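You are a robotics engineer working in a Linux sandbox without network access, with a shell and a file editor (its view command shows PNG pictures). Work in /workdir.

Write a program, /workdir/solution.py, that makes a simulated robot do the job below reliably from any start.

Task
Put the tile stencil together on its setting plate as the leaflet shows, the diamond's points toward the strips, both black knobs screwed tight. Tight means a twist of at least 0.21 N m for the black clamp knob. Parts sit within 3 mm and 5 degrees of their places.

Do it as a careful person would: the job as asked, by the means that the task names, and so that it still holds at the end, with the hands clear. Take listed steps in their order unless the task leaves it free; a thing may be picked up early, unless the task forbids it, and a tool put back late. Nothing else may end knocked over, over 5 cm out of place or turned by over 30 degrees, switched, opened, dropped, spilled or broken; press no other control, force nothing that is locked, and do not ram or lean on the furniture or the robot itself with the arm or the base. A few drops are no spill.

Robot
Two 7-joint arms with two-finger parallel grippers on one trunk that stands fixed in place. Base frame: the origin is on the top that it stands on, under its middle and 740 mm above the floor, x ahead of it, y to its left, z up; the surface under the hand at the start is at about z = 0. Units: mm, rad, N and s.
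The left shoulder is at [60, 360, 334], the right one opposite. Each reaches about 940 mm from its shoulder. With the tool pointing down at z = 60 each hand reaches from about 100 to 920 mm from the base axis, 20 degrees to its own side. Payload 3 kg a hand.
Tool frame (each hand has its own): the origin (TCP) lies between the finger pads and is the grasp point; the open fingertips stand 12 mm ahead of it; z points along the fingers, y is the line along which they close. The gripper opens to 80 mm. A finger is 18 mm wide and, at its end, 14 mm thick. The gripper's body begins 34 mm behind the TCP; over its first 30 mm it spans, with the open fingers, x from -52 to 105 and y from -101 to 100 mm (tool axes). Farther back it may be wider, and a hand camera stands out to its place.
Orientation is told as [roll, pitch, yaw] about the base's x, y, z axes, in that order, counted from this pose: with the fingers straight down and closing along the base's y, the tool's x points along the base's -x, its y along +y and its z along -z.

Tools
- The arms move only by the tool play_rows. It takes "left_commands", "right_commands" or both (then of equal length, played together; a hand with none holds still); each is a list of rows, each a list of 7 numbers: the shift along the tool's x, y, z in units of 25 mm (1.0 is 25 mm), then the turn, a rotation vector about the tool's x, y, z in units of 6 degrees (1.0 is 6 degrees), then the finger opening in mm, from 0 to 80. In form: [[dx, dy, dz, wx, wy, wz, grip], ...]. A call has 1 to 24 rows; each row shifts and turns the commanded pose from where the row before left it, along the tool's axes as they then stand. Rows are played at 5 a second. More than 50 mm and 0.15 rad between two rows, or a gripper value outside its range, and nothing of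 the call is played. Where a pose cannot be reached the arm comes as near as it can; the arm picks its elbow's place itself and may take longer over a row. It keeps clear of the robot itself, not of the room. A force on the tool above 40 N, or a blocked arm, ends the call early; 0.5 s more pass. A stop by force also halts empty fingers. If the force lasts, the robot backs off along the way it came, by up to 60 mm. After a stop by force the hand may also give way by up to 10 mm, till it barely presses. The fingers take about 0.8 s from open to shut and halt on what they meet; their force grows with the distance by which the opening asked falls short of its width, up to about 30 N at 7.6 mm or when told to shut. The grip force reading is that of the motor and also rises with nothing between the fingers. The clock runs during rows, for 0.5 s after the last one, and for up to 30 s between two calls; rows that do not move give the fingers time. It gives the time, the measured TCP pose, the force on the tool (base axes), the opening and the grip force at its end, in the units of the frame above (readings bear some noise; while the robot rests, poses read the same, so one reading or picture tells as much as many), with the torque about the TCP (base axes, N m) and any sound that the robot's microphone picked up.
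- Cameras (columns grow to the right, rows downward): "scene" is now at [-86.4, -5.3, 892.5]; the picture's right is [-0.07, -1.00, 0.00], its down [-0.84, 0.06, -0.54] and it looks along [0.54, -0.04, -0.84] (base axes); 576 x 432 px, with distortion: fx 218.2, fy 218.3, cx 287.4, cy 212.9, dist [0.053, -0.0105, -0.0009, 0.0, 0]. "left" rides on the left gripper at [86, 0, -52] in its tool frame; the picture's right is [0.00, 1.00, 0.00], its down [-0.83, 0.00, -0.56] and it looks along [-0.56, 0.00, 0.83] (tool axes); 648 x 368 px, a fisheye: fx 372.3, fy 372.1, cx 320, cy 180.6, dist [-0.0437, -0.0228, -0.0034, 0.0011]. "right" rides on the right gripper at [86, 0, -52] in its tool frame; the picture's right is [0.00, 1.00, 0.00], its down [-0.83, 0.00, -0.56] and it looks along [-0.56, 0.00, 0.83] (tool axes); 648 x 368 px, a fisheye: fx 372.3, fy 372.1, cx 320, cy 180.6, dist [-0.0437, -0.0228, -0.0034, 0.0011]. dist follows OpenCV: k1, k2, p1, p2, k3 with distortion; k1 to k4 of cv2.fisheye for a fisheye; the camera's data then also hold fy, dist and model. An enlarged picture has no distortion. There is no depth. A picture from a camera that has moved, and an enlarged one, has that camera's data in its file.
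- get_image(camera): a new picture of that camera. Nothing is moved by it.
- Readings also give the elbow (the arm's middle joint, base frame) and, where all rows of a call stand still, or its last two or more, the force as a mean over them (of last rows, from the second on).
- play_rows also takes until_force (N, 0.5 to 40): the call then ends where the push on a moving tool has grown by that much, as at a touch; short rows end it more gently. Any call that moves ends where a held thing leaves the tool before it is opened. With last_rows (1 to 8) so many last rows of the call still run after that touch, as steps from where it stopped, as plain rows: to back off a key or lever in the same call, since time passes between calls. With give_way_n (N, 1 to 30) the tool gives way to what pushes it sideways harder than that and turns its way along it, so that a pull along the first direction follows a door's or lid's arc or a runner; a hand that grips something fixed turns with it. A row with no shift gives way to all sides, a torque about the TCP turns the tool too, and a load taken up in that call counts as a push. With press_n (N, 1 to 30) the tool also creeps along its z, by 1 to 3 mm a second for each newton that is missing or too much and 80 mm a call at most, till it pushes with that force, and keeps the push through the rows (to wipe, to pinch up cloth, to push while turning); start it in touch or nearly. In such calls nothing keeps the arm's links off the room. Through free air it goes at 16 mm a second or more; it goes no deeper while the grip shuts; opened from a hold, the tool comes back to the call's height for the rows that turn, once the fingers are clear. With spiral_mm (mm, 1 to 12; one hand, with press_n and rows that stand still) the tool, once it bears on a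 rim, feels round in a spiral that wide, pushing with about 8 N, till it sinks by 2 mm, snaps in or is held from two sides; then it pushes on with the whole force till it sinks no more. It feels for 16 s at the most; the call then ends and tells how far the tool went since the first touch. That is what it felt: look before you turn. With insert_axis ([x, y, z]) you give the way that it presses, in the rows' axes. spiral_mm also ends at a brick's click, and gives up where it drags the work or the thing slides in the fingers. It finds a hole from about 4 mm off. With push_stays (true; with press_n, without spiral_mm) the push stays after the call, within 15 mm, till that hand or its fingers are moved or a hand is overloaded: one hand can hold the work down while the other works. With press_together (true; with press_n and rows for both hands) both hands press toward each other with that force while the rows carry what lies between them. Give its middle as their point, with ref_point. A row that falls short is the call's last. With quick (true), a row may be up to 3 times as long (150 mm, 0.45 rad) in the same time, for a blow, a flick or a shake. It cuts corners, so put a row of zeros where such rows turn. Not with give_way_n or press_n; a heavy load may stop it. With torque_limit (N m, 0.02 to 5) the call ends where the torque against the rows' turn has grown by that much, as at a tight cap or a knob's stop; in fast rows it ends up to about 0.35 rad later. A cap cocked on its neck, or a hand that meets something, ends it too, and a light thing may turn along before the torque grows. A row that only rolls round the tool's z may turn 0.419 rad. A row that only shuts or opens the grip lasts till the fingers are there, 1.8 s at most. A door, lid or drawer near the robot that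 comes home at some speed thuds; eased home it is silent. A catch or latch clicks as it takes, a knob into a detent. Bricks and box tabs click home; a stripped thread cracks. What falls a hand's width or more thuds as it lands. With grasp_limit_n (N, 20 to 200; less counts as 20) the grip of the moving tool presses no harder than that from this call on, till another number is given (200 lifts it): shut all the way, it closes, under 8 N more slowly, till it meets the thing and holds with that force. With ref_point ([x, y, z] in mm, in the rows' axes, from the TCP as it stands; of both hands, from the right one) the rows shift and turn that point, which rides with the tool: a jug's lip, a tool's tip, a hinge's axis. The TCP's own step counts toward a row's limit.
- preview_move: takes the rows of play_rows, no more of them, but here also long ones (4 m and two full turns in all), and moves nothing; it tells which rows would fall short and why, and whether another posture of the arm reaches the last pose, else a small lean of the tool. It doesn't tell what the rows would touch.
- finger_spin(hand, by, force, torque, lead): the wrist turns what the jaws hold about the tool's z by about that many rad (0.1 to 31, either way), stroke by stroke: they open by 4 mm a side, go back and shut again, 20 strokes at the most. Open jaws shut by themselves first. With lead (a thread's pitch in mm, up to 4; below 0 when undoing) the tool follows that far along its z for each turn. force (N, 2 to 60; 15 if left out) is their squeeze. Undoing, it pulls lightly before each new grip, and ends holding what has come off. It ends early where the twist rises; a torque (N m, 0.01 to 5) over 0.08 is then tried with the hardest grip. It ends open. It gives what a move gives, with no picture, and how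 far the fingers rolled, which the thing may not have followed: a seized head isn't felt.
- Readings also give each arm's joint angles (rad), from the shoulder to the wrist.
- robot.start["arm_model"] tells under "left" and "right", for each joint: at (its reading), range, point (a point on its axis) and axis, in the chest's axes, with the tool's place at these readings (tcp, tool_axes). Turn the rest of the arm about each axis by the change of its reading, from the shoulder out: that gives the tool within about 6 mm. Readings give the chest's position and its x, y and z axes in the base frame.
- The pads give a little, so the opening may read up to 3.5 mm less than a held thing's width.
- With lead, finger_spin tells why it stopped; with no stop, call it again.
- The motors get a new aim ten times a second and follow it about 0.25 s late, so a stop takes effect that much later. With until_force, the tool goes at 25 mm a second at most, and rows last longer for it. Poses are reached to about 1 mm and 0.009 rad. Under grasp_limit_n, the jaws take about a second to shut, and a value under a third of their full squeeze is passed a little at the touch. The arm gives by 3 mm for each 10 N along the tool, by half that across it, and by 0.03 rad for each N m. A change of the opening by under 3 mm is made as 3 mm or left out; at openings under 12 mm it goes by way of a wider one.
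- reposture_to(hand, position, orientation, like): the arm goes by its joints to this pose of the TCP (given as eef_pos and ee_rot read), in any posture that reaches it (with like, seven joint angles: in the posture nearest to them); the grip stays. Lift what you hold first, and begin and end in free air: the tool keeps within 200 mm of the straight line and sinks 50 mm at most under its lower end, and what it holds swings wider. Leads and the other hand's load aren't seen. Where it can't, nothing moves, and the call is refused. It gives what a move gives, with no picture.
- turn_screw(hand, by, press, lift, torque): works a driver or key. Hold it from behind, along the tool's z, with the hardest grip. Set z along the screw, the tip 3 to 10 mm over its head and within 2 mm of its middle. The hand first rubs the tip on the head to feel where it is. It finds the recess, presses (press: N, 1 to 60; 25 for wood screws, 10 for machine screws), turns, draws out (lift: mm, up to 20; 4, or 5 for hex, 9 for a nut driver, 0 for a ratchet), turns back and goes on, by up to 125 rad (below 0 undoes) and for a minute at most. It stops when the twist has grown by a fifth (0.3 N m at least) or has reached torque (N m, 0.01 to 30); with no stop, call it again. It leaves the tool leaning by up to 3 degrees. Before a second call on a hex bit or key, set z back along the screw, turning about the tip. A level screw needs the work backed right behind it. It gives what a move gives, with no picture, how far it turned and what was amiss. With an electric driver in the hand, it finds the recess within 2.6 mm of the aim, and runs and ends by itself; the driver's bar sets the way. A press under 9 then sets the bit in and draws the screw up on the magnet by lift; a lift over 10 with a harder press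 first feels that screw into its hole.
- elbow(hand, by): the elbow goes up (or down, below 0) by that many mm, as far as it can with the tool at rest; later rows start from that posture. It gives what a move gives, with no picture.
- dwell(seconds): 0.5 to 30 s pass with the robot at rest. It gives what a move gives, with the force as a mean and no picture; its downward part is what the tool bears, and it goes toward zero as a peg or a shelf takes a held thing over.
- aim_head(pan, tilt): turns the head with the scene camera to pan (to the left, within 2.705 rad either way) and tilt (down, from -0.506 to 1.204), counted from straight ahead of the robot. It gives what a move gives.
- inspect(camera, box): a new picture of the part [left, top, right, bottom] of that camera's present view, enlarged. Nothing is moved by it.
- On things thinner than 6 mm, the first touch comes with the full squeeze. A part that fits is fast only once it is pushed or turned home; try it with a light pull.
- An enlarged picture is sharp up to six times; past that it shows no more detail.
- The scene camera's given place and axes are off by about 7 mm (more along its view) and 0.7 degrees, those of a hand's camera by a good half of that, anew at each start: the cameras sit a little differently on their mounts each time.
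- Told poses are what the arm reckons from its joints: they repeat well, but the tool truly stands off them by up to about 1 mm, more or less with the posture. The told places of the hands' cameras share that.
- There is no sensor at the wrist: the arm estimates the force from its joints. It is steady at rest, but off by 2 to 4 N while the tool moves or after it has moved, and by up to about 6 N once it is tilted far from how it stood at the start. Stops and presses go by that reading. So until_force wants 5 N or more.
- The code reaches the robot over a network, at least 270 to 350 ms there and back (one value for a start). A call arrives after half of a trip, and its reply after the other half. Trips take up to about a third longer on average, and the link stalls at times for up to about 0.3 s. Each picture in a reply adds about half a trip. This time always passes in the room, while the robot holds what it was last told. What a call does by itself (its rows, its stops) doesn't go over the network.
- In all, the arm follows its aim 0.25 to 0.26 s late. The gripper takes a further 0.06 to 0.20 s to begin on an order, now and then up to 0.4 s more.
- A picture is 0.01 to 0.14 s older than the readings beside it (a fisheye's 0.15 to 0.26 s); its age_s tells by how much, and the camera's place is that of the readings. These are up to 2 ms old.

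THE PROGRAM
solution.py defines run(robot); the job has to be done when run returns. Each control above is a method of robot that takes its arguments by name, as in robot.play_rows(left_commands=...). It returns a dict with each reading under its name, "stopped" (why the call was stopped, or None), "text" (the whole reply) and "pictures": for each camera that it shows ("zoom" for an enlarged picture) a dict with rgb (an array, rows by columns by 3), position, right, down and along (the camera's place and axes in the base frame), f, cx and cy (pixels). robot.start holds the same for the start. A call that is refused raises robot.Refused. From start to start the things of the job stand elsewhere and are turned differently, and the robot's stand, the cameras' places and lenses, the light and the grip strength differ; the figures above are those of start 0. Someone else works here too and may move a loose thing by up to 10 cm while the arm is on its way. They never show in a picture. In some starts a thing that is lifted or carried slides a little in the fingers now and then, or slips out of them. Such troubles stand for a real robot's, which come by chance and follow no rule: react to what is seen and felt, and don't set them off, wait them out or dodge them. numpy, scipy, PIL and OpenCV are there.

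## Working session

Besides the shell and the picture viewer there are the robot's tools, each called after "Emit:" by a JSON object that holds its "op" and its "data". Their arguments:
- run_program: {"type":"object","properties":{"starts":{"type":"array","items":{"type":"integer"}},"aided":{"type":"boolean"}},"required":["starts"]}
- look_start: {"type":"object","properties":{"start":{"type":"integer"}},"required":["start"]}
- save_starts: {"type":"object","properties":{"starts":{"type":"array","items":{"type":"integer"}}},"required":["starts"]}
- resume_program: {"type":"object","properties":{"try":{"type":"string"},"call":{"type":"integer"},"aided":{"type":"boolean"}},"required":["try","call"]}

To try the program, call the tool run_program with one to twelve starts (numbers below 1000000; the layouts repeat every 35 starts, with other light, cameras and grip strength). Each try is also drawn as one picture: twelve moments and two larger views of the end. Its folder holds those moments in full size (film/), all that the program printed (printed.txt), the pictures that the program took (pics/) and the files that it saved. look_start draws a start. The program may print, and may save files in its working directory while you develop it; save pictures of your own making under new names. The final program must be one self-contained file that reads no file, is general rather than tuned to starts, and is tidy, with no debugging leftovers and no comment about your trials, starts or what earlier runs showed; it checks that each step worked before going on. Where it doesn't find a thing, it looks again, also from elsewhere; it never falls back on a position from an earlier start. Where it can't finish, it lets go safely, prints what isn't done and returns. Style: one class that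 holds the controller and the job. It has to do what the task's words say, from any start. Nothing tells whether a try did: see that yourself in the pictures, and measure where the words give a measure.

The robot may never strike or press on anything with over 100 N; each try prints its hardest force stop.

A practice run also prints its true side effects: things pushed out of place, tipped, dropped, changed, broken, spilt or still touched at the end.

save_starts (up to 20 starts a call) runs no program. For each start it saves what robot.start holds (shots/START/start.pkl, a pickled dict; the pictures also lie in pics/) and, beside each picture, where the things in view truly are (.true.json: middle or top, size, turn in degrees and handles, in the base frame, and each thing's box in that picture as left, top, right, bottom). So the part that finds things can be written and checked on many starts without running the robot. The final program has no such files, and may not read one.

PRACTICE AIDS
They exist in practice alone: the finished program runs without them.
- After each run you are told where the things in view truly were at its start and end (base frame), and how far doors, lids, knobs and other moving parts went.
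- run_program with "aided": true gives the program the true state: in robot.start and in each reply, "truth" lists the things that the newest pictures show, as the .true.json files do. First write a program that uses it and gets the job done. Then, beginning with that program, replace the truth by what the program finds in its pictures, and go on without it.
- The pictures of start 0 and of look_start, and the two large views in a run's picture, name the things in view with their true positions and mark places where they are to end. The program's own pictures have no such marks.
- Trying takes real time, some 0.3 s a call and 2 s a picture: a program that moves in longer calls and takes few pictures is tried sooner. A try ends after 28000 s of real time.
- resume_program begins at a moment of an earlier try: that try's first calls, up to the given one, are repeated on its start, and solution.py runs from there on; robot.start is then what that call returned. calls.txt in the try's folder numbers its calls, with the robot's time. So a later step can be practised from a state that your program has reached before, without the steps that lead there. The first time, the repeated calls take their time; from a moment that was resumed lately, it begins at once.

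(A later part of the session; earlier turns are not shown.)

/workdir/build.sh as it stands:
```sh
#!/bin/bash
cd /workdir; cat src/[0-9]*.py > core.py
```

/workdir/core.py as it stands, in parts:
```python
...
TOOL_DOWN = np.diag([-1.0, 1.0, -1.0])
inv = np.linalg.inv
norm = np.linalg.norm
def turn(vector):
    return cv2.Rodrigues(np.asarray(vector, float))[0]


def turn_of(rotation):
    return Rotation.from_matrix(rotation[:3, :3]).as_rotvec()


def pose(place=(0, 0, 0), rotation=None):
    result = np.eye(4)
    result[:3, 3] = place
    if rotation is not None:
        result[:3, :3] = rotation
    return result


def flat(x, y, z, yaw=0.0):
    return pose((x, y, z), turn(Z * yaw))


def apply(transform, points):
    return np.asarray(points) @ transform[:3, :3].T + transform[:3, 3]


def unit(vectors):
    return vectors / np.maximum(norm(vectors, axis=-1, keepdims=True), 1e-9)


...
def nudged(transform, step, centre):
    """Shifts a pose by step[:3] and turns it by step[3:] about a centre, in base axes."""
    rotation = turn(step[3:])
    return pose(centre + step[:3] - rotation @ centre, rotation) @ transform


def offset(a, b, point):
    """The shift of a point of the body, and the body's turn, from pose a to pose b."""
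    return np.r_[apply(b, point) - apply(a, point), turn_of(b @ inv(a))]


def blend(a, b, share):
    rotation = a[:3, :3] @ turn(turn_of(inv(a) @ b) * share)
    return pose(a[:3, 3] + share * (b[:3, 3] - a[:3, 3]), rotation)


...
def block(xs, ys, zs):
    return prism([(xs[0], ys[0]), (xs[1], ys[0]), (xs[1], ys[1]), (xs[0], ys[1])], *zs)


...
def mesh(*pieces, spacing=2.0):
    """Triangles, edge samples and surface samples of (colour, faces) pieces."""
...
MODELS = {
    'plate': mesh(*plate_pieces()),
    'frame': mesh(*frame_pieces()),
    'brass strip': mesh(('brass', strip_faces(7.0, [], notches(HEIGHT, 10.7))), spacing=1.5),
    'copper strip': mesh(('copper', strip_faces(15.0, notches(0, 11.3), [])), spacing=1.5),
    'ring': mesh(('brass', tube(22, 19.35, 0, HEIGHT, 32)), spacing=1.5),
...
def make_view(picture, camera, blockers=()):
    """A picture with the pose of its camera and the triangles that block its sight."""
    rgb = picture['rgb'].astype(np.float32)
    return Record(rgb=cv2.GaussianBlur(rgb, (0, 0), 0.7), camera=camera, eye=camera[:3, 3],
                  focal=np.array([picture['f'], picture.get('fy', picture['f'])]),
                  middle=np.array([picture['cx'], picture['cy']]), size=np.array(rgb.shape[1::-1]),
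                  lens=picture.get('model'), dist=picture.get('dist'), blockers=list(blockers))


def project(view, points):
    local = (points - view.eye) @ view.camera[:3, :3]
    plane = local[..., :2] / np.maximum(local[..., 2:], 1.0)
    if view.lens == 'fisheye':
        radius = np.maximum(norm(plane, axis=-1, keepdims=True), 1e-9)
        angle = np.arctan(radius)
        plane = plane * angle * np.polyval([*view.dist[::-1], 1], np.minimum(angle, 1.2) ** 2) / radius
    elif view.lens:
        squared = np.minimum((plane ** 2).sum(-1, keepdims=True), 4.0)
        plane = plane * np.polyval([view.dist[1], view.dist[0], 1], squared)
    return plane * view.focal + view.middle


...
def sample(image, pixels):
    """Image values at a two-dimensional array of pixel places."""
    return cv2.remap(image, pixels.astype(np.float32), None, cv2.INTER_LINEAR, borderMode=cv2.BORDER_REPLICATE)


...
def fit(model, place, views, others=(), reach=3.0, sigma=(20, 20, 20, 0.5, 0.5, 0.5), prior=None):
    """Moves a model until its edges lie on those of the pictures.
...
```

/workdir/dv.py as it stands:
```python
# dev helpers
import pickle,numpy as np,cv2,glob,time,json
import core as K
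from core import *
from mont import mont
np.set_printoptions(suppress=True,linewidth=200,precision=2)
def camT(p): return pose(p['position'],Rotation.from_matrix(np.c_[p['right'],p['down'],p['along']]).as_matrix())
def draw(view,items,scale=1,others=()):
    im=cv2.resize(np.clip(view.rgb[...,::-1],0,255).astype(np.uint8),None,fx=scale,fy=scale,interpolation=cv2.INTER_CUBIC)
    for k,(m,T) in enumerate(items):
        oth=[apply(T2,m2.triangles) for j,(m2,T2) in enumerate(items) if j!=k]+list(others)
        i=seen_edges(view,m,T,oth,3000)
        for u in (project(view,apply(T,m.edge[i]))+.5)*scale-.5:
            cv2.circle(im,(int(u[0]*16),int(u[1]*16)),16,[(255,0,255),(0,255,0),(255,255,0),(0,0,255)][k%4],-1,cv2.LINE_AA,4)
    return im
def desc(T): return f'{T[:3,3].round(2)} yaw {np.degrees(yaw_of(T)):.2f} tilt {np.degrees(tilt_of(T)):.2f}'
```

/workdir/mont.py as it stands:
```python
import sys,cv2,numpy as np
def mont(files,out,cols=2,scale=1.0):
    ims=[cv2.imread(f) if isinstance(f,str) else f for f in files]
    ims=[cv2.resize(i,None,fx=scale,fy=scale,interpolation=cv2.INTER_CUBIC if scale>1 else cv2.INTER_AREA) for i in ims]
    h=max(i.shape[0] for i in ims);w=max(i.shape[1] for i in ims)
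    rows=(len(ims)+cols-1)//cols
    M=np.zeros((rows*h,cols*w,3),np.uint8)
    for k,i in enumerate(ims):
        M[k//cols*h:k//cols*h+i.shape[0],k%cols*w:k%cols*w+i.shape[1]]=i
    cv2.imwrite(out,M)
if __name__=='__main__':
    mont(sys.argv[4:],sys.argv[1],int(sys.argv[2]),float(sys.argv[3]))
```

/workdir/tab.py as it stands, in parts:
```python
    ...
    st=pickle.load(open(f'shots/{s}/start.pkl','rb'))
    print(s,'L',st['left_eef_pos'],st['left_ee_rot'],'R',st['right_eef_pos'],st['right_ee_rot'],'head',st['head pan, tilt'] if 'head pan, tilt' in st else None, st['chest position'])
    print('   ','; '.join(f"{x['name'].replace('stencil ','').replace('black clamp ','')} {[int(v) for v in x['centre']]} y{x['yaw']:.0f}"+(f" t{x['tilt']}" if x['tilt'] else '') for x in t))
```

View /workdir/v/a.png

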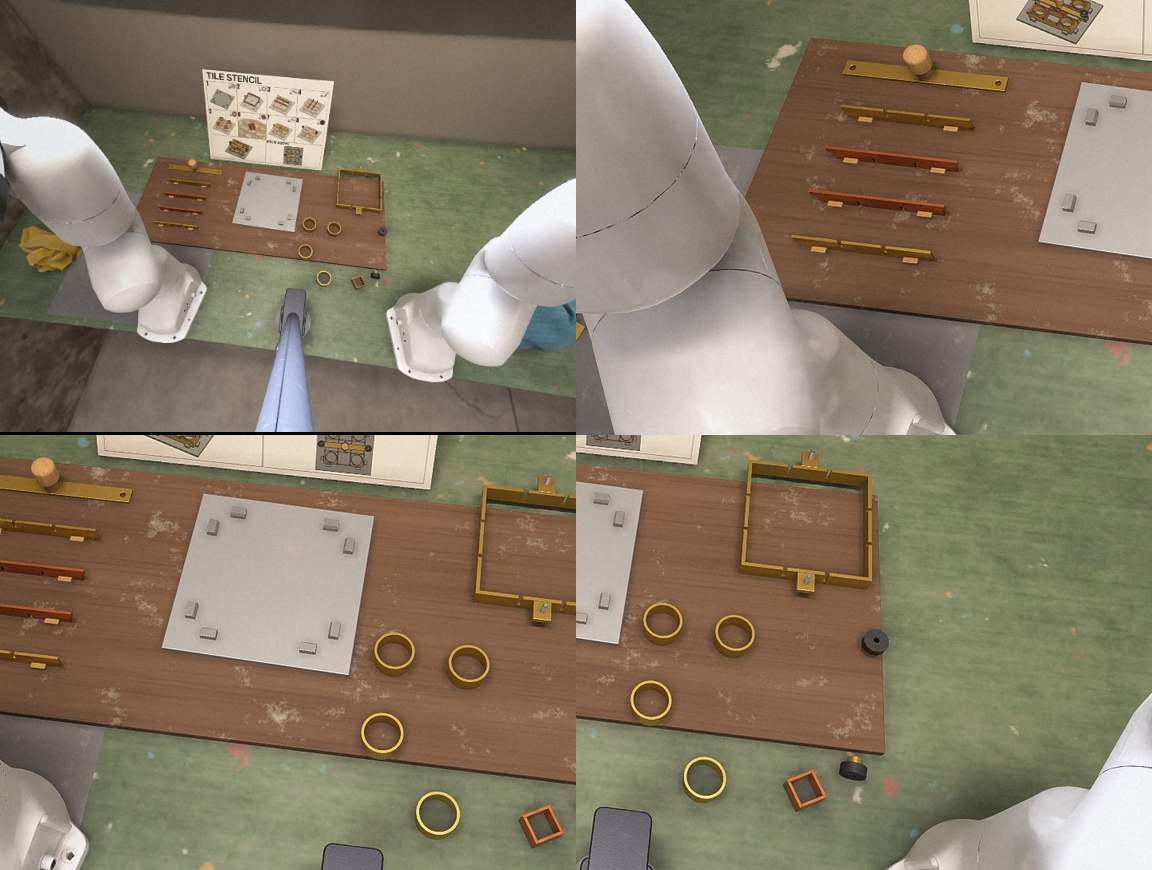

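```bash
cd /workdir; cat > cal.py <<'EOF'
from dv import *
from scipy.optimize import least_squares
S=pickle.load(open('runs/007_start24/shots.pkl','rb'))
m=MODELS['plate'];T0=flat(383,128,12,np.radians(-2));rng=np.random.default_rng(0)
def pfit(p):
    v=make_view(p,camT(p))
    best=max((fit(m,nudged(T0,np.r_[rng.normal(0,3,3),0,0,0],T0[:3,3]),[v],reach=6,sigma=(8,8,8,.03,.03,.03)) for _ in range(10)),key=lambda f:f.met)
    return fit(m,best.pose,[v],reach=1.5,sigma=(8,8,8,.03,.03,.03))
NOM=pose((86.4,0,-52),np.array([[0,-.827,-.5622],[1,0,0],[0,-.5622,.827]]))
for h,sl in (('left',S[4:20]),('right',S[30:46])):
    F=[pfit(p) for p in sl]
    for i in range(0,16,2): print(desc(F[i].pose),round(F[i].met,2),'| zoom diff',offset(F[i].pose,F[i+1].pose,Z*6)*[1,1,1,1e3,1e3,1e3],round(F[i+1].met,2))
    for par in (0,1):
      for var in ('cam','tool'):
        def res(x):
            D=pose(x[:3],turn(x[3:6]));P=nudged(T0,x[6:],T0[:3,3]);out=[]
            for p,f in list(zip(sl,F))[par::2]:
                C=camT(p);B=C if var=='cam' else p['tool']@NOM
                out.append(offset(P,B@D@inv(C)@f.pose,Z*6)*[1,1,1,100,100,100])
            return np.r_[np.ravel(out),x[:3]/20]
        r=least_squares(res,np.zeros(12),x_scale=[1,1,1,.01,.01,.01]*2)
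        print(h,'zoom' if par else 'native',var,'mount',r.x[:3],r.x[3:6]*1000,'plate',r.x[6:9],r.x[9:]*1000,'rms',np.sqrt((r.fun[:-3].reshape(-1,6)**2).mean(0)))
print('small moves')
for p in S[20:30]:
    v=make_view(p,camT(p));f=max((fit(m,nudged(T0,np.r_[rng.normal(0,3,3),0,0,0],T0[:3,3]),[v],reach=5,sigma=(8,8,8,.01,.01,.01)) for _ in range(20)),key=lambda f:f.met)
    f=fit(m,f.pose,[v],reach=1.5,sigma=(8,8,8,.03,.03,.03))
    print(apply(f.pose,[60,-60,6]),apply(p['tool']@NOM@inv(camT(p))@f.pose,[60,-60,6]),round(f.met,2))
EOF
python3 cal.py
```

```text
[380.2  125.86  15.05] yaw -1.50 tilt 0.49 0.74 | zoom diff [ 0.57  0.02  0.11  0.18 -1.34  0.24] 0.78
[380.79 128.6   15.04] yaw -1.51 tilt 0.41 0.73 | zoom diff [ 0.51 -0.53  0.08 -0.27  0.09  0.02] 0.8
[382.23 129.94  14.78] yaw -1.59 tilt 0.48 0.72 | zoom diff [ 0.25 -0.32  0.21 -0.11  0.33 -0.28] 0.66
[379.32 126.92  14.84] yaw -1.61 tilt 0.51 0.74 | zoom diff [ 0.44  0.08  0.15  0.13 -1.07  0.76] 0.72
[380.59 123.3   14.85] yaw -1.71 tilt 0.63 0.71 | zoom diff [0.09 0.39 0.26 0.84 0.63 0.8 ] 0.69
[382.54 123.54  15.23] yaw -1.52 tilt 0.52 0.73 | zoom diff [ 0.12  0.59 -0.11  1.85 -1.19  0.43] 0.75
[381.88 124.69  15.72] yaw -1.38 tilt 0.35 0.7 | zoom diff [ 0.36  0.44 -0.09  0.23 -1.93  0.09] 0.77
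[380.62 129.79  14.73] yaw -1.76 tilt 0.61 0.73 | zoom diff [ 0.26 -0.18  0.17  0.59 -0.78  0.96] 0.71
left native cam mount [-0.26  0.74  5.13] [1.36 7.57 4.78] plate [-0.29 -1.59 -1.37] [-0.91 -0.84  6.26] rms [0.21 0.16 0.3  0.16 0.09 0.07]
left native tool mount [0.09 0.53 5.7 ] [1.14 6.51 6.54] plate [-0.08 -0.66 -1.36] [-0.91 -1.1   3.58] rms [0.18 0.18 0.28 0.14 0.1  0.06]
left zoom cam mount [-0.35  0.55  5.15] [2.15 6.44 5.95] plate [-0.28 -1.61 -1.44] [-0.51 -0.94  5.13] rms [0.18 0.15 0.34 0.12 0.11 0.05]
left zoom tool mount [-0.05  0.34  5.73] [1.96 5.52 7.39] plate [-0.07 -0.69 -1.43] [-0.52 -1.21  2.75] rms [0.19 0.19 0.32 0.12 0.13 0.04]
[380.57 128.56  10.42] yaw -1.88 tilt 0.34 0.71 | zoom diff [-0.26  0.69 -0.08  1.12 -1.25  0.6 ] 0.74
[381.74 129.91  10.38] yaw -1.82 tilt 0.32 0.69 | zoom diff [ 0.54  0.49 -0.03 -0.98 -0.91  0.06] 0.73
[382.39 130.32  10.56] yaw -1.96 tilt 0.43 0.7 | zoom diff [ 0.47  0.25  0.13  0.32 -0.78  0.62] 0.66
[380.61 128.95  10.62] yaw -1.96 tilt 0.37 0.73 | zoom diff [-0.2   0.49  0.16  1.52 -0.3   0.6 ] 0.69
[380.92 127.13  11.02] yaw -1.95 tilt 0.31 0.73 | zoom diff [-0.43  0.09  0.18 -0.1   0.5   0.52] 0.71
[381.41 126.98  10.34] yaw -1.86 tilt 0.38 0.75 | zoom diff [-0.61 -0.02  0.01  0.86  1.    0.45] 0.8
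[380.43 127.14  10.34] yaw -1.76 tilt 0.35 0.66 | zoom diff [-0.44  0.31 -0.09  1.65  0.19  0.12] 0.73
[381.16 130.34  10.93] yaw -2.08 tilt 0.43 0.71 | zoom diff [0.25 0.31 0.22 0.91 0.07 0.83] 0.67
right native cam mount [-3.12 -0.24 -0.66] [-3.99  5.45  2.06] plate [-0.83  0.3  -0.54] [0.57 0.73 1.97] rms [0.12 0.16 0.26 0.06 0.09 0.06]
right native tool mount [-3.43 -0.4  -0.66] [-4.56  6.2   0.32] plate [-0.4   0.62 -0.78] [1.23 0.42 3.11] rms [0.22 0.15 0.27 0.08 0.1  0.11]
right zoom cam mount [-3.26 -0.38 -0.85] [-3.22  4.22  3.28] plate [-0.8   0.29 -0.43] [0.67 0.45 0.86] rms [0.12 0.18 0.3  0.08 0.11 0.05]
right zoom tool mount [-3.53 -0.53 -0.82] [-3.7   4.93  1.5 ] plate [-0.39  0.6  -0.73] [1.24 0.15 2.03] rms [0.23 0.14 0.32 0.09 0.1  0.11]
small moves
[437.55  66.09  21.79] [437.65  67.33  22.05] 0.6
[437.5   66.09  21.44] [438.11  67.06  22.37] 0.6
[437.78  66.04  21.77] [437.48  67.19  22.04] 0.61
[437.72  66.19  21.65] [437.62  66.65  21.79] 0.59
[437.6   66.06  21.43] [437.37  67.49  21.99] 0.61
[437.75  66.03  21.54] [437.52  66.88  22.07] 0.59
[437.79  66.04  21.44] [437.69  67.21  21.88] 0.61
[437.67  65.9   21.59] [437.48  67.28  21.92] 0.6
[437.6   66.11  21.62] [437.72  67.38  21.96] 0.61
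[437.78  66.06  21.75] [437.58  66.88  22.43] 0.6
```

```bash
cd /workdir; cat > cal2.py <<'EOF'
from dv import *
A=pickle.load(open('runs/005_start24/shots.pkl','rb'));S=pickle.load(open('runs/007_start24/shots.pkl','rb'))
def reg(lo,hi):
    a,b=make_view(lo,camT(lo)),make_view(hi,camT(hi));h,w=b.rgb.shape[:2]
    g=np.stack(np.meshgrid(np.arange(w),np.arange(h)),-1)
    rays=np.dstack([(g-b.middle)/b.focal,np.ones((h,w))])*300
    W=sample(a.rgb,project(a,apply(a.camera,rays.reshape(-1,3))).reshape(h,w,2)).mean(2)
    B=cv2.GaussianBlur(b.rgb.mean(2),(0,0),b.focal[0]/a.focal[0]*.7)
    s=(slice(60,-60),)*2
    M=cv2.findTransformECC(B[s],W[s],np.eye(2,3,dtype=np.float32),cv2.MOTION_AFFINE)[1]
    c=np.array([w/2-60,h/2-60,1])
    print(round(a.focal[0]),round(b.focal[0]),'shift in lo px',(M@c-c[:2])*a.focal[0]/b.focal[0],'scale',(np.diag(M)-1)*1000)
for i in (0,2,4,9): reg(A[i],A[i+1])
for i in (4,6,8,30,32): reg(S[i],S[i+1])
for i in (1,2,3): reg(S[0],S[i])
rng=np.random.default_rng(0);cum=np.zeros(3);k=20;NOM=pose((86.4,0,-52),np.array([[0,-.827,-.5622],[1,0,0],[0,-.5622,.827]]));T0=None
for i in range(36):
    d=np.array([0,0,4.*(-1)**i]) if i<20 else np.r_[rng.normal(0,.8,2),4.*(-1)**i];cum+=d
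    if i>=26:
        T=camT(S[k])@inv(NOM);k+=1
        if T0 is None: T0=T@pose(-cum)
        print((inv(T0)@T)[:3,3]-cum,turn_of(inv(T0)@T)*1000)
EOF
python3 cal2.py
```

```text
947 2194 shift in lo px [ 0.32 -0.11] scale [1.79 2.82]
947 2194 shift in lo px [-0.14  0.24] scale [2.88 3.17]
947 2194 shift in lo px [0.1  0.08] scale [-0.39  0.23]
947 2194 shift in lo px [-0.17  0.42] scale [-0.51  0.57]
372 540 shift in lo px [-0.64 -0.8 ] scale [ 0.55 -1.09]
372 540 shift in lo px [-0.74 -0.5 ] scale [0.02 1.  ]
372 540 shift in lo px [-0.75 -0.48] scale [0.59 0.74]
372 540 shift in lo px [-0.48 -0.65] scale [0.09 1.25]
372 540 shift in lo px [-0.61 -0.96] scale [ 1.21 -0.74]
285 891 shift in lo px [-0.23 -0.28] scale [-1.6   0.33]
285 859 shift in lo px [-0.23 -0.23] scale [ 1.09 -0.56]
285 832 shift in lo px [-0.28 -0.29] scale [-1.42 -0.67]
[-0.  0.  0.] [ 0. -0.  0.]
[-0.5  -0.17  0.07] [ 0.21 -0.46  0.39]
[-0.4   0.27  0.01] [-0.16  0.01  0.13]
[-0.17  0.12 -0.4 ] [ 0.11 -0.1   0.03]
[-0.51 -0.04 -0.3 ] [-0.12 -0.08 -0.06]
[-0.84  0.23 -0.31] [-0.19 -0.28  0.08]
[-0.76 -0.5  -0.1 ] [ 0.   -0.14  0.14]
[-0.5  -0.05 -0.  ] [ 0.01 -0.19  0.24]
[-0.13 -0.08  0.21] [ 0.18 -0.08  0.08]
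[-0.86  0.   -0.12] [ 0.19 -0.46  0.22]
```

```bash
cd /workdir
cat > meas3.py <<'EOF'
from dv import *
from lib0 import pose as P0
S=pickle.load(open('runs/006_start24/shots.pkl','rb'))
def boxes(g):
    B=[((-31,31),(-101,101),(-125,-34)),((-52,-34),(-15,15),(-78,-44)),((68,105),(-19,19),(-80,-40))]
    for s in(-1,1):
        B+=[((-9,9),(s*g/2,s*(g/2+14)),(-6,12)),((-10.5,10.5),(s*(g/2+12),s*(g/2+26)),(-34,-20))]
    return mesh(*[('x',block(*b)) for b in B],spacing=2)
def pads(g):
    return mesh(*[('x',block((-9,9),(s*g/2,s*(g/2+14)),(-6,12))) for s in(-1,1)],spacing=.7)
ims=[]
for i,T,g in ((7,P0([400.6,-130,260.4]),80),(9,P0([400.6,-130,260.4],[0,0,1.57]),28)):
    v=make_view(S[i],camT(S[i])@pose([-.3,.6,4],turn([.002,.0065,.006])));ims.append(draw(v,[(boxes(g),T)],1.3)[250:])
NOM=pose((86.4,0,-52),np.array([[0,-.827,-.5622],[1,0,0],[0,-.5622,.827]]))
v=make_view(S[10],NOM@pose([-.3,.6,4],turn([.002,.0065,.006])));ims.append(draw(v,[(pads(80),np.eye(4))],1.3)[150:750])
v=make_view(S[11],NOM@pose([-3.2,-.3,-.8],turn([-.0035,.0045,.003])));ims.append(draw(v,[(pads(28),np.eye(4))],1.3)[250:])
mont(ims,'v/a.png',2,1)
EOF
python3 meas3.py
```

```text
(no output)
```

View /workdir/v/a.png

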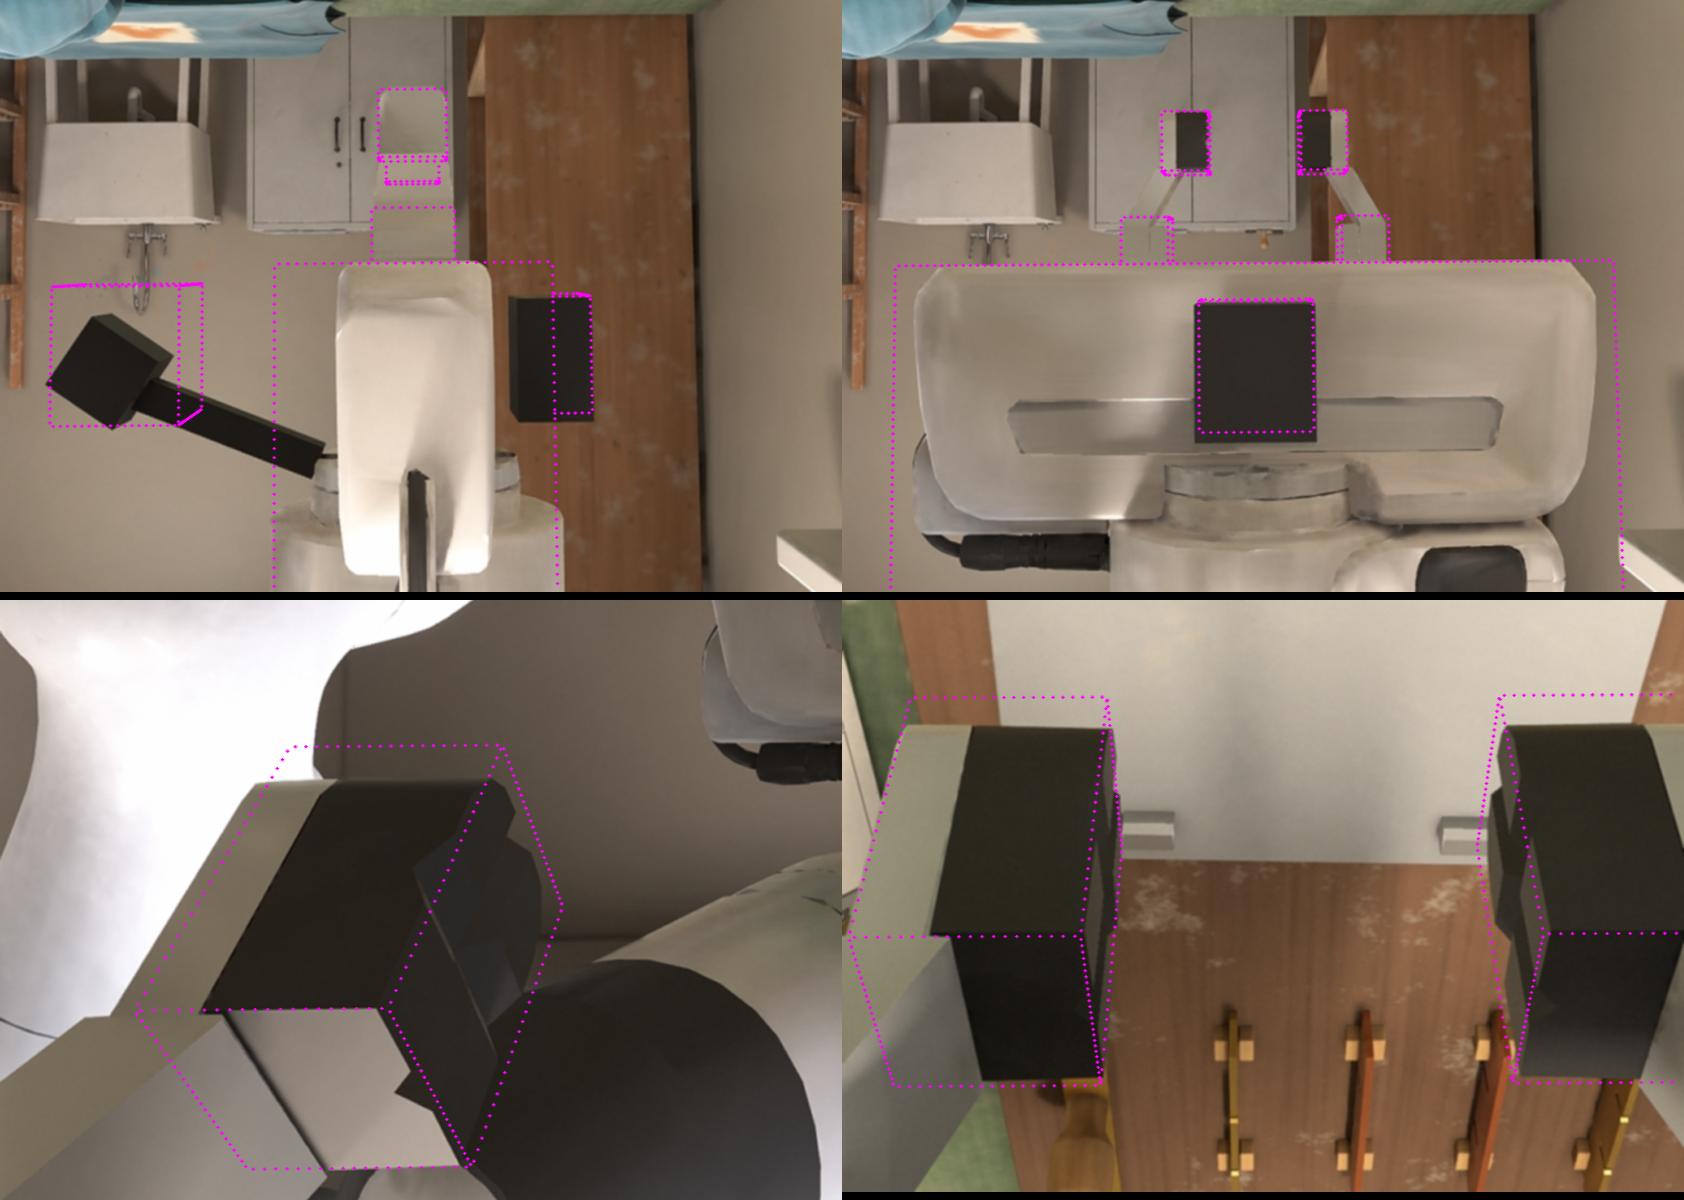

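```bash
cd /workdir; python3 - <<'EOF'
s=open('src/30_vision.py').read()
s=s.replace("""    rgb = picture['rgb'].astype(np.float32)
""","""    rgb = picture['rgb'].astype(np.float32)
    corner = 1.0 if picture.get('model') == 'fisheye' else 0.5
""").replace("middle=np.array([picture['cx'], picture['cy']])","middle=np.array([picture['cx'], picture['cy']]) - corner")
s=s.replace('''def project(view''','''def camera_of(picture):
    axes = np.c_[picture['right'], picture['down'], picture['along']]
    return pose(picture['position'], Rotation.from_matrix(axes).as_matrix())


def stitched(pictures):
    """Joins enlarged pictures of one camera at rest."""
    focal = np.mean([p['f'] for p in pictures])
    spans = [(np.array([(0, 0), p['rgb'].shape[1::-1]]) - (p['cx'], p['cy'])) * focal / p['f'] for p in pictures]
    low, high = np.min(spans, (0, 1)), np.max(spans, (0, 1))
    size = tuple((high - low).astype(int))
    total = np.zeros((*size[::-1], 4), np.float32)
    for picture, span in zip(pictures, spans):
        scale = focal / picture['f']
        warp = np.c_[np.eye(2) * scale, span[0] - low + (scale - 1) / 2]
        layer = np.dstack([picture['rgb'], np.ones(picture['rgb'].shape[:2])]).astype(np.float32)
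        total += cv2.warpAffine(layer, warp, size)
    return dict(pictures[0], rgb=total[..., :3] / np.maximum(total[..., 3:], 1e-3), f=focal, cx=-low[0], cy=-low[1])


def project(view''',1)
open('src/30_vision.py','w').write(s)
EOF
cat > src/50_hand.py <<'EOF'


# ---------------------------------------------------------------- the robot

HANDS = ('left', 'right')
CAMERA = pose((86.4, 0, -52), Rotation.from_matrix([[0, -0.827, -0.562], [1, 0, 0], [0, -0.562, 0.827]]).as_matrix())
PARKED = np.array([-2.3, -0.2, 0, 1.0, 0, 1.8, 0])
READY = np.array([0.2, -0.45, 0, 2.4, 0, 1.19, 0.2])
HAND_BODY = [((-21, 21), (-101, 101), (-110, -34)), ((-52, -21), (-17, 17), (-82, -44)),
             ((70, 92), (-15, 15), (-82, -47)), ((30, 106), (-15, 15), (-95, -60)), ((-46, 46), (-46, 46), (-230, -100))]


def finger_boxes(opening):
    boxes = []
    for side in (-1, 1):
        for half, inner, outer, zs in ((9, 0, 14, (-6, 12)), (10, 4, 21, (-15, -6)), (10.5, 10, 26, (-34, -15))):
            boxes.append(((-half, half), sorted(side * (opening / 2 + np.array([inner, outer]))), zs))
    return boxes


def finger_triangles(tool, opening):
    faces = np.array([face for box in finger_boxes(opening) for face in block(*box)])
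    return apply(tool, np.r_[faces[:, :3], faces[:, [0, 2, 3]]])


def box_distance(points, boxes):
    """From each point to the nearest of the boxes; below zero inside."""
    boxes = np.array(boxes, float)
    beyond = np.abs(points[:, None] - boxes.mean(2)) - (boxes[..., 1] - boxes[..., 0]) / 2
    return (norm(np.maximum(beyond, 0), axis=2) + np.minimum(beyond.max(2), 0)).min(1)


def tool_at(place, yaw=0.0, lean=0.0):
    """A tool pose that points down; a lean above zero lifts the camera's side."""
    return pose(place, turn(Z * yaw) @ turn(Y * lean) @ TOOL_DOWN)


def raised(transform, height):
    return pose(Z * height) @ transform


def rows_along(start, path, grip, stride, swing=0.14):
    """The rows of play_rows that lead from a pose through the poses of a path."""
    rows = []
    for goal in path:
        whole = inv(start) @ goal
        count = int(max(1, np.ceil(norm(whole[:3, 3]) / stride), np.ceil(norm(turn_of(whole)) / swing)))
        stops = [blend(start, goal, i / count) for i in range(count + 1)]
        for step in (inv(a) @ b for a, b in zip(stops, stops[1:])):
            rows.append([*(step[:3, 3] / 25).tolist(), *(turn_of(step) / np.radians(6)).tolist(), float(grip)])
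        start = goal
    return rows


def sweep(start, goal, axis, long_way, stride):
    """Poses from start to goal on an arc round an upright axis, turning the short or the long way."""
    a, b = (complex(*(t[:2, 3] - axis[:2])) for t in (start, goal))
    change = goal[:3, :3] @ start[:3, :3].T
    spin = np.arctan2(change[1, 0] - change[0, 1], change[0, 0] + change[1, 1])
    spin -= long_way * np.copysign(2 * np.pi, spin)
    unspun = flat(0, 0, 0, -spin) @ goal
    arc = np.angle(b / a)
    length = np.linalg.norm([abs(b) - abs(a), arc * max(abs(a), abs(b)), goal[2, 3] - start[2, 3]])
    count = int(np.ceil(max(length / stride, np.hypot(spin, norm(turn_of(inv(start) @ unspun))) / 0.138, 1)))
    path = []
    for share in np.arange(1, count + 1) / count:
        spot = a * (1 + share * (abs(b / a) - 1)) * np.exp(1j * share * arc)
        place = (axis[0] + spot.real, axis[1] + spot.imag, start[2, 3] + share * (goal[2, 3] - start[2, 3]))
        path.append(pose(place, turn(Z * share * spin) @ blend(start, unspun, share)[:3, :3]))
    return path


def forward(arm, joints):
    """The tool's pose, the joints' axes and a point on each axis."""
    chain, axes, points = np.eye(4), [], []
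    for axis, point, angle in zip(arm.axes, arm.points, joints - arm.zero):
        axes.append(chain[:3, :3] @ axis)
        points.append(chain[:3, :3] @ point + chain[:3, 3])
        rotation = turn(axis * angle)
        chain = chain @ pose(point - rotation @ point, rotation)
    return chain @ arm.tool, np.array(axes), np.array(points)


def solve(arm, goal, joints):
    """Joint angles near the given ones that reach a pose with the elbow up, or None."""
    low, high = arm.limits.T + np.array([[1], [-1]]) * (0.1, 0.1, 0.1, 0.05, 0.1, 0.06, 0.15)
    for attempt in range(30):
        tool, axes, points = forward(arm, joints)
        miss = np.r_[(goal[:3, 3] - tool[:3, 3]) / 300, cv2.Rodrigues(goal[:3, :3] @ tool[:3, :3].T)[0].ravel()]
        if attempt > 1 and np.abs(miss).max() < 2e-3:
            return joints
        jacobian = np.r_[np.cross(axes, tool[:3, 3] - points).T / 300, axes.T]
        drift = -joints * (0, 0, 0.4, 0, 0, 0, 0) * (attempt < 5)
        step = drift + jacobian.T @ np.linalg.solve(jacobian @ jacobian.T + 5e-4 * np.eye(6), miss - jacobian @ drift)
        joints = np.clip(joints + step * min(1, 0.5 / (np.abs(step).max() + 1e-9)), low, high)
    return None


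def posture(arm, goal):
    """Joint angles that reach a pose, found without regard to where the arm is now, or None."""
    heading = np.angle(complex(*(goal[:2, 3] - 200 * goal[:2, 2] - arm.points[0, :2])))
    seed = np.array([heading * arm.axes[0, 2], 0.2, 0, 2.1, 0, 0.85, 0])
    tool, axes, _ = forward(arm, seed)
    change = tool[:3, :3].T @ goal[:3, :3]
    roll = np.arctan2(change[1, 0] - change[0, 1], change[0, 0] + change[1, 1]) * np.sign(axes[6] @ tool[:3, 2])
    middle = arm.limits[6].mean()
    seed[6] = (roll - middle + np.pi) % (2 * np.pi) - np.pi + middle
    return solve(arm, goal, np.clip(seed, *arm.limits.T))
EOF
cat > src/60_ctrl.py <<'EOF'


class StencilJob:
    """Controls the arms and cameras, and does the job."""

    def __init__(self, robot):
        self.robot = robot
        self.state = robot.start
        self.arms = {}
        for hand in HANDS:
            model, chest = robot.start['arm_model'][hand], np.array(robot.start['chest position'])
            self.arms[hand] = Record(
                axes=unit(np.array(model['axis'])), points=model['point'] + chest, zero=np.array(model['at']),
                limits=np.array(model['range']), tool=pose(model['tcp'] + chest, np.array(model['tool_axes']).T),
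                at=self.told_pose(hand), grip=80.0, parked=False, mount=None, load=None)
        self.things = []

    # ------------------------------------------------------------ moving

    def told_pose(self, hand):
        rotation = Rotation.from_euler('xyz', self.state[hand + '_ee_rot']).as_matrix()
        return pose(self.state[hand + '_eef_pos'], rotation @ TOOL_DOWN)

    def joints(self, hand):
        return np.array(self.state[hand + '_joint angles'])

    def play(self, hand, path, stride=40.0, rest=1, **options):
        """Moves the tool through the poses of a path; tells whether it got to the end."""
        arm = self.arms[hand]
        rows = rows_along(arm.at, path, arm.grip, stride) + [[0.0] * 6 + [float(arm.grip)]] * rest
        goal = path[-1] if path else arm.at
        for first in range(0, len(rows), 24):
            self.state = self.robot.play_rows(**{hand + '_commands': rows[first:first + 24]}, **options)
            if self.state['stopped'] or 'short' in self.state['text']:
                break
        told = self.told_pose(hand)
        miss = offset(told, goal, (0, 0, 0))
        arrived = not self.state['stopped'] and norm(miss[:3]) < 6 and norm(miss[3:]) < 0.05
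        arm.at = goal if arrived else told
        return arrived

    def set_grip(self, hand, opening, **options):
        self.arms[hand].grip = opening
        self.play(hand, [], rest=2, **options)
        return self.state[hand + '_opening']

    def reposture(self, hand, joints):
        goal = forward(self.arms[hand], joints)[0]
        angles = Rotation.from_matrix(goal[:3, :3] @ TOOL_DOWN).as_euler('xyz')
        try:
            self.state = self.robot.reposture_to(hand=hand, position=goal[:3, 3].tolist(),
                                                 orientation=angles.tolist(), like=joints.tolist())
        except self.robot.Refused:
            return False
        self.arms[hand].at = self.told_pose(hand)
        return not self.state['stopped']
EOF
./build.sh
cat > solution.py <<'EOF'
import sys,os
sys.path.insert(0,'/workdir')
from core import *
import pickle
def run(robot):
    j=StencilJob(robot);shots=[];truth=robot.start['truth'];rng=np.random.default_rng(int(abs(robot.start['left_eef_pos'][0]*10)))
    for h in HANDS:
        j.play(h,[raised(j.arms[h].at,400-j.arms[h].at[2,3])]);j.reposture(h,PARKED)
    p=robot.get_image(camera='scene');truth=p['truth'];p=p['pictures']['scene'];v=make_view(p,camera_of(p));tiles=[]
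    for y in (420,60,-300):
        u=project(v,np.array([[x,y+d,0] for x in(90,640) for d in(-170,170)]))
        tiles.append(robot.inspect(camera='scene',box=[*u.min(0).round().astype(int).tolist(),*u.max(0).round().astype(int).tolist()])['pictures']['zoom'])
    h='left';arm=j.arms[h];j.reposture(h,READY)
    th=truth['things'] if isinstance(truth,dict) else truth
    seen=set()
    for t in sorted(th,key=lambda t:-t['centre'][1]):
        if 'leaflet' in t['name'] or 'board' in t['name'] or 'plate' in t['name']: continue
        if t['name'] in seen and not t['tilt']: continue
        seen.add(t['name'])
        c=np.array(t['centre']);yaw=np.angle(complex(c[0]-60,c[1]-360))+rng.uniform(0,1)
        if 'strip' in t['name']: yaw=np.pi/2*rng.choice([-1,1])
        if 'handle' in t['name']: yaw=0
        g=tool_at(c+Z*(150 if 'frame' in t['name'] else 80),yaw)
        if 'frame' in t['name'] or 'handle' in t['name']: g=g@pose([30,0,0])
        up=raised(g,max(0,130-g[2,3]))
        ok=j.play(h,[raised(arm.at,max(0,130-arm.at[2,3]))]+sweep(raised(arm.at,max(0,130-arm.at[2,3])),up,arm.points[0],0,45)+[g],stride=48,rest=2)
        q=posture(arm,g)
        print(t['name'],c,ok,j.joints(h),None if q is None else q.round(2),'' if ok else j.state['text'][:200].split('clock')[0]+str([k for k in j.state if 'short' in k]))
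        shots.append(dict(robot.get_image(camera=h)['pictures'][h],thing=t))
    pickle.dump(dict(tiles=tiles,shots=shots,truth=th,scene=p),open('data.pkl','wb'))
EOF
```

```text
(no output)
```

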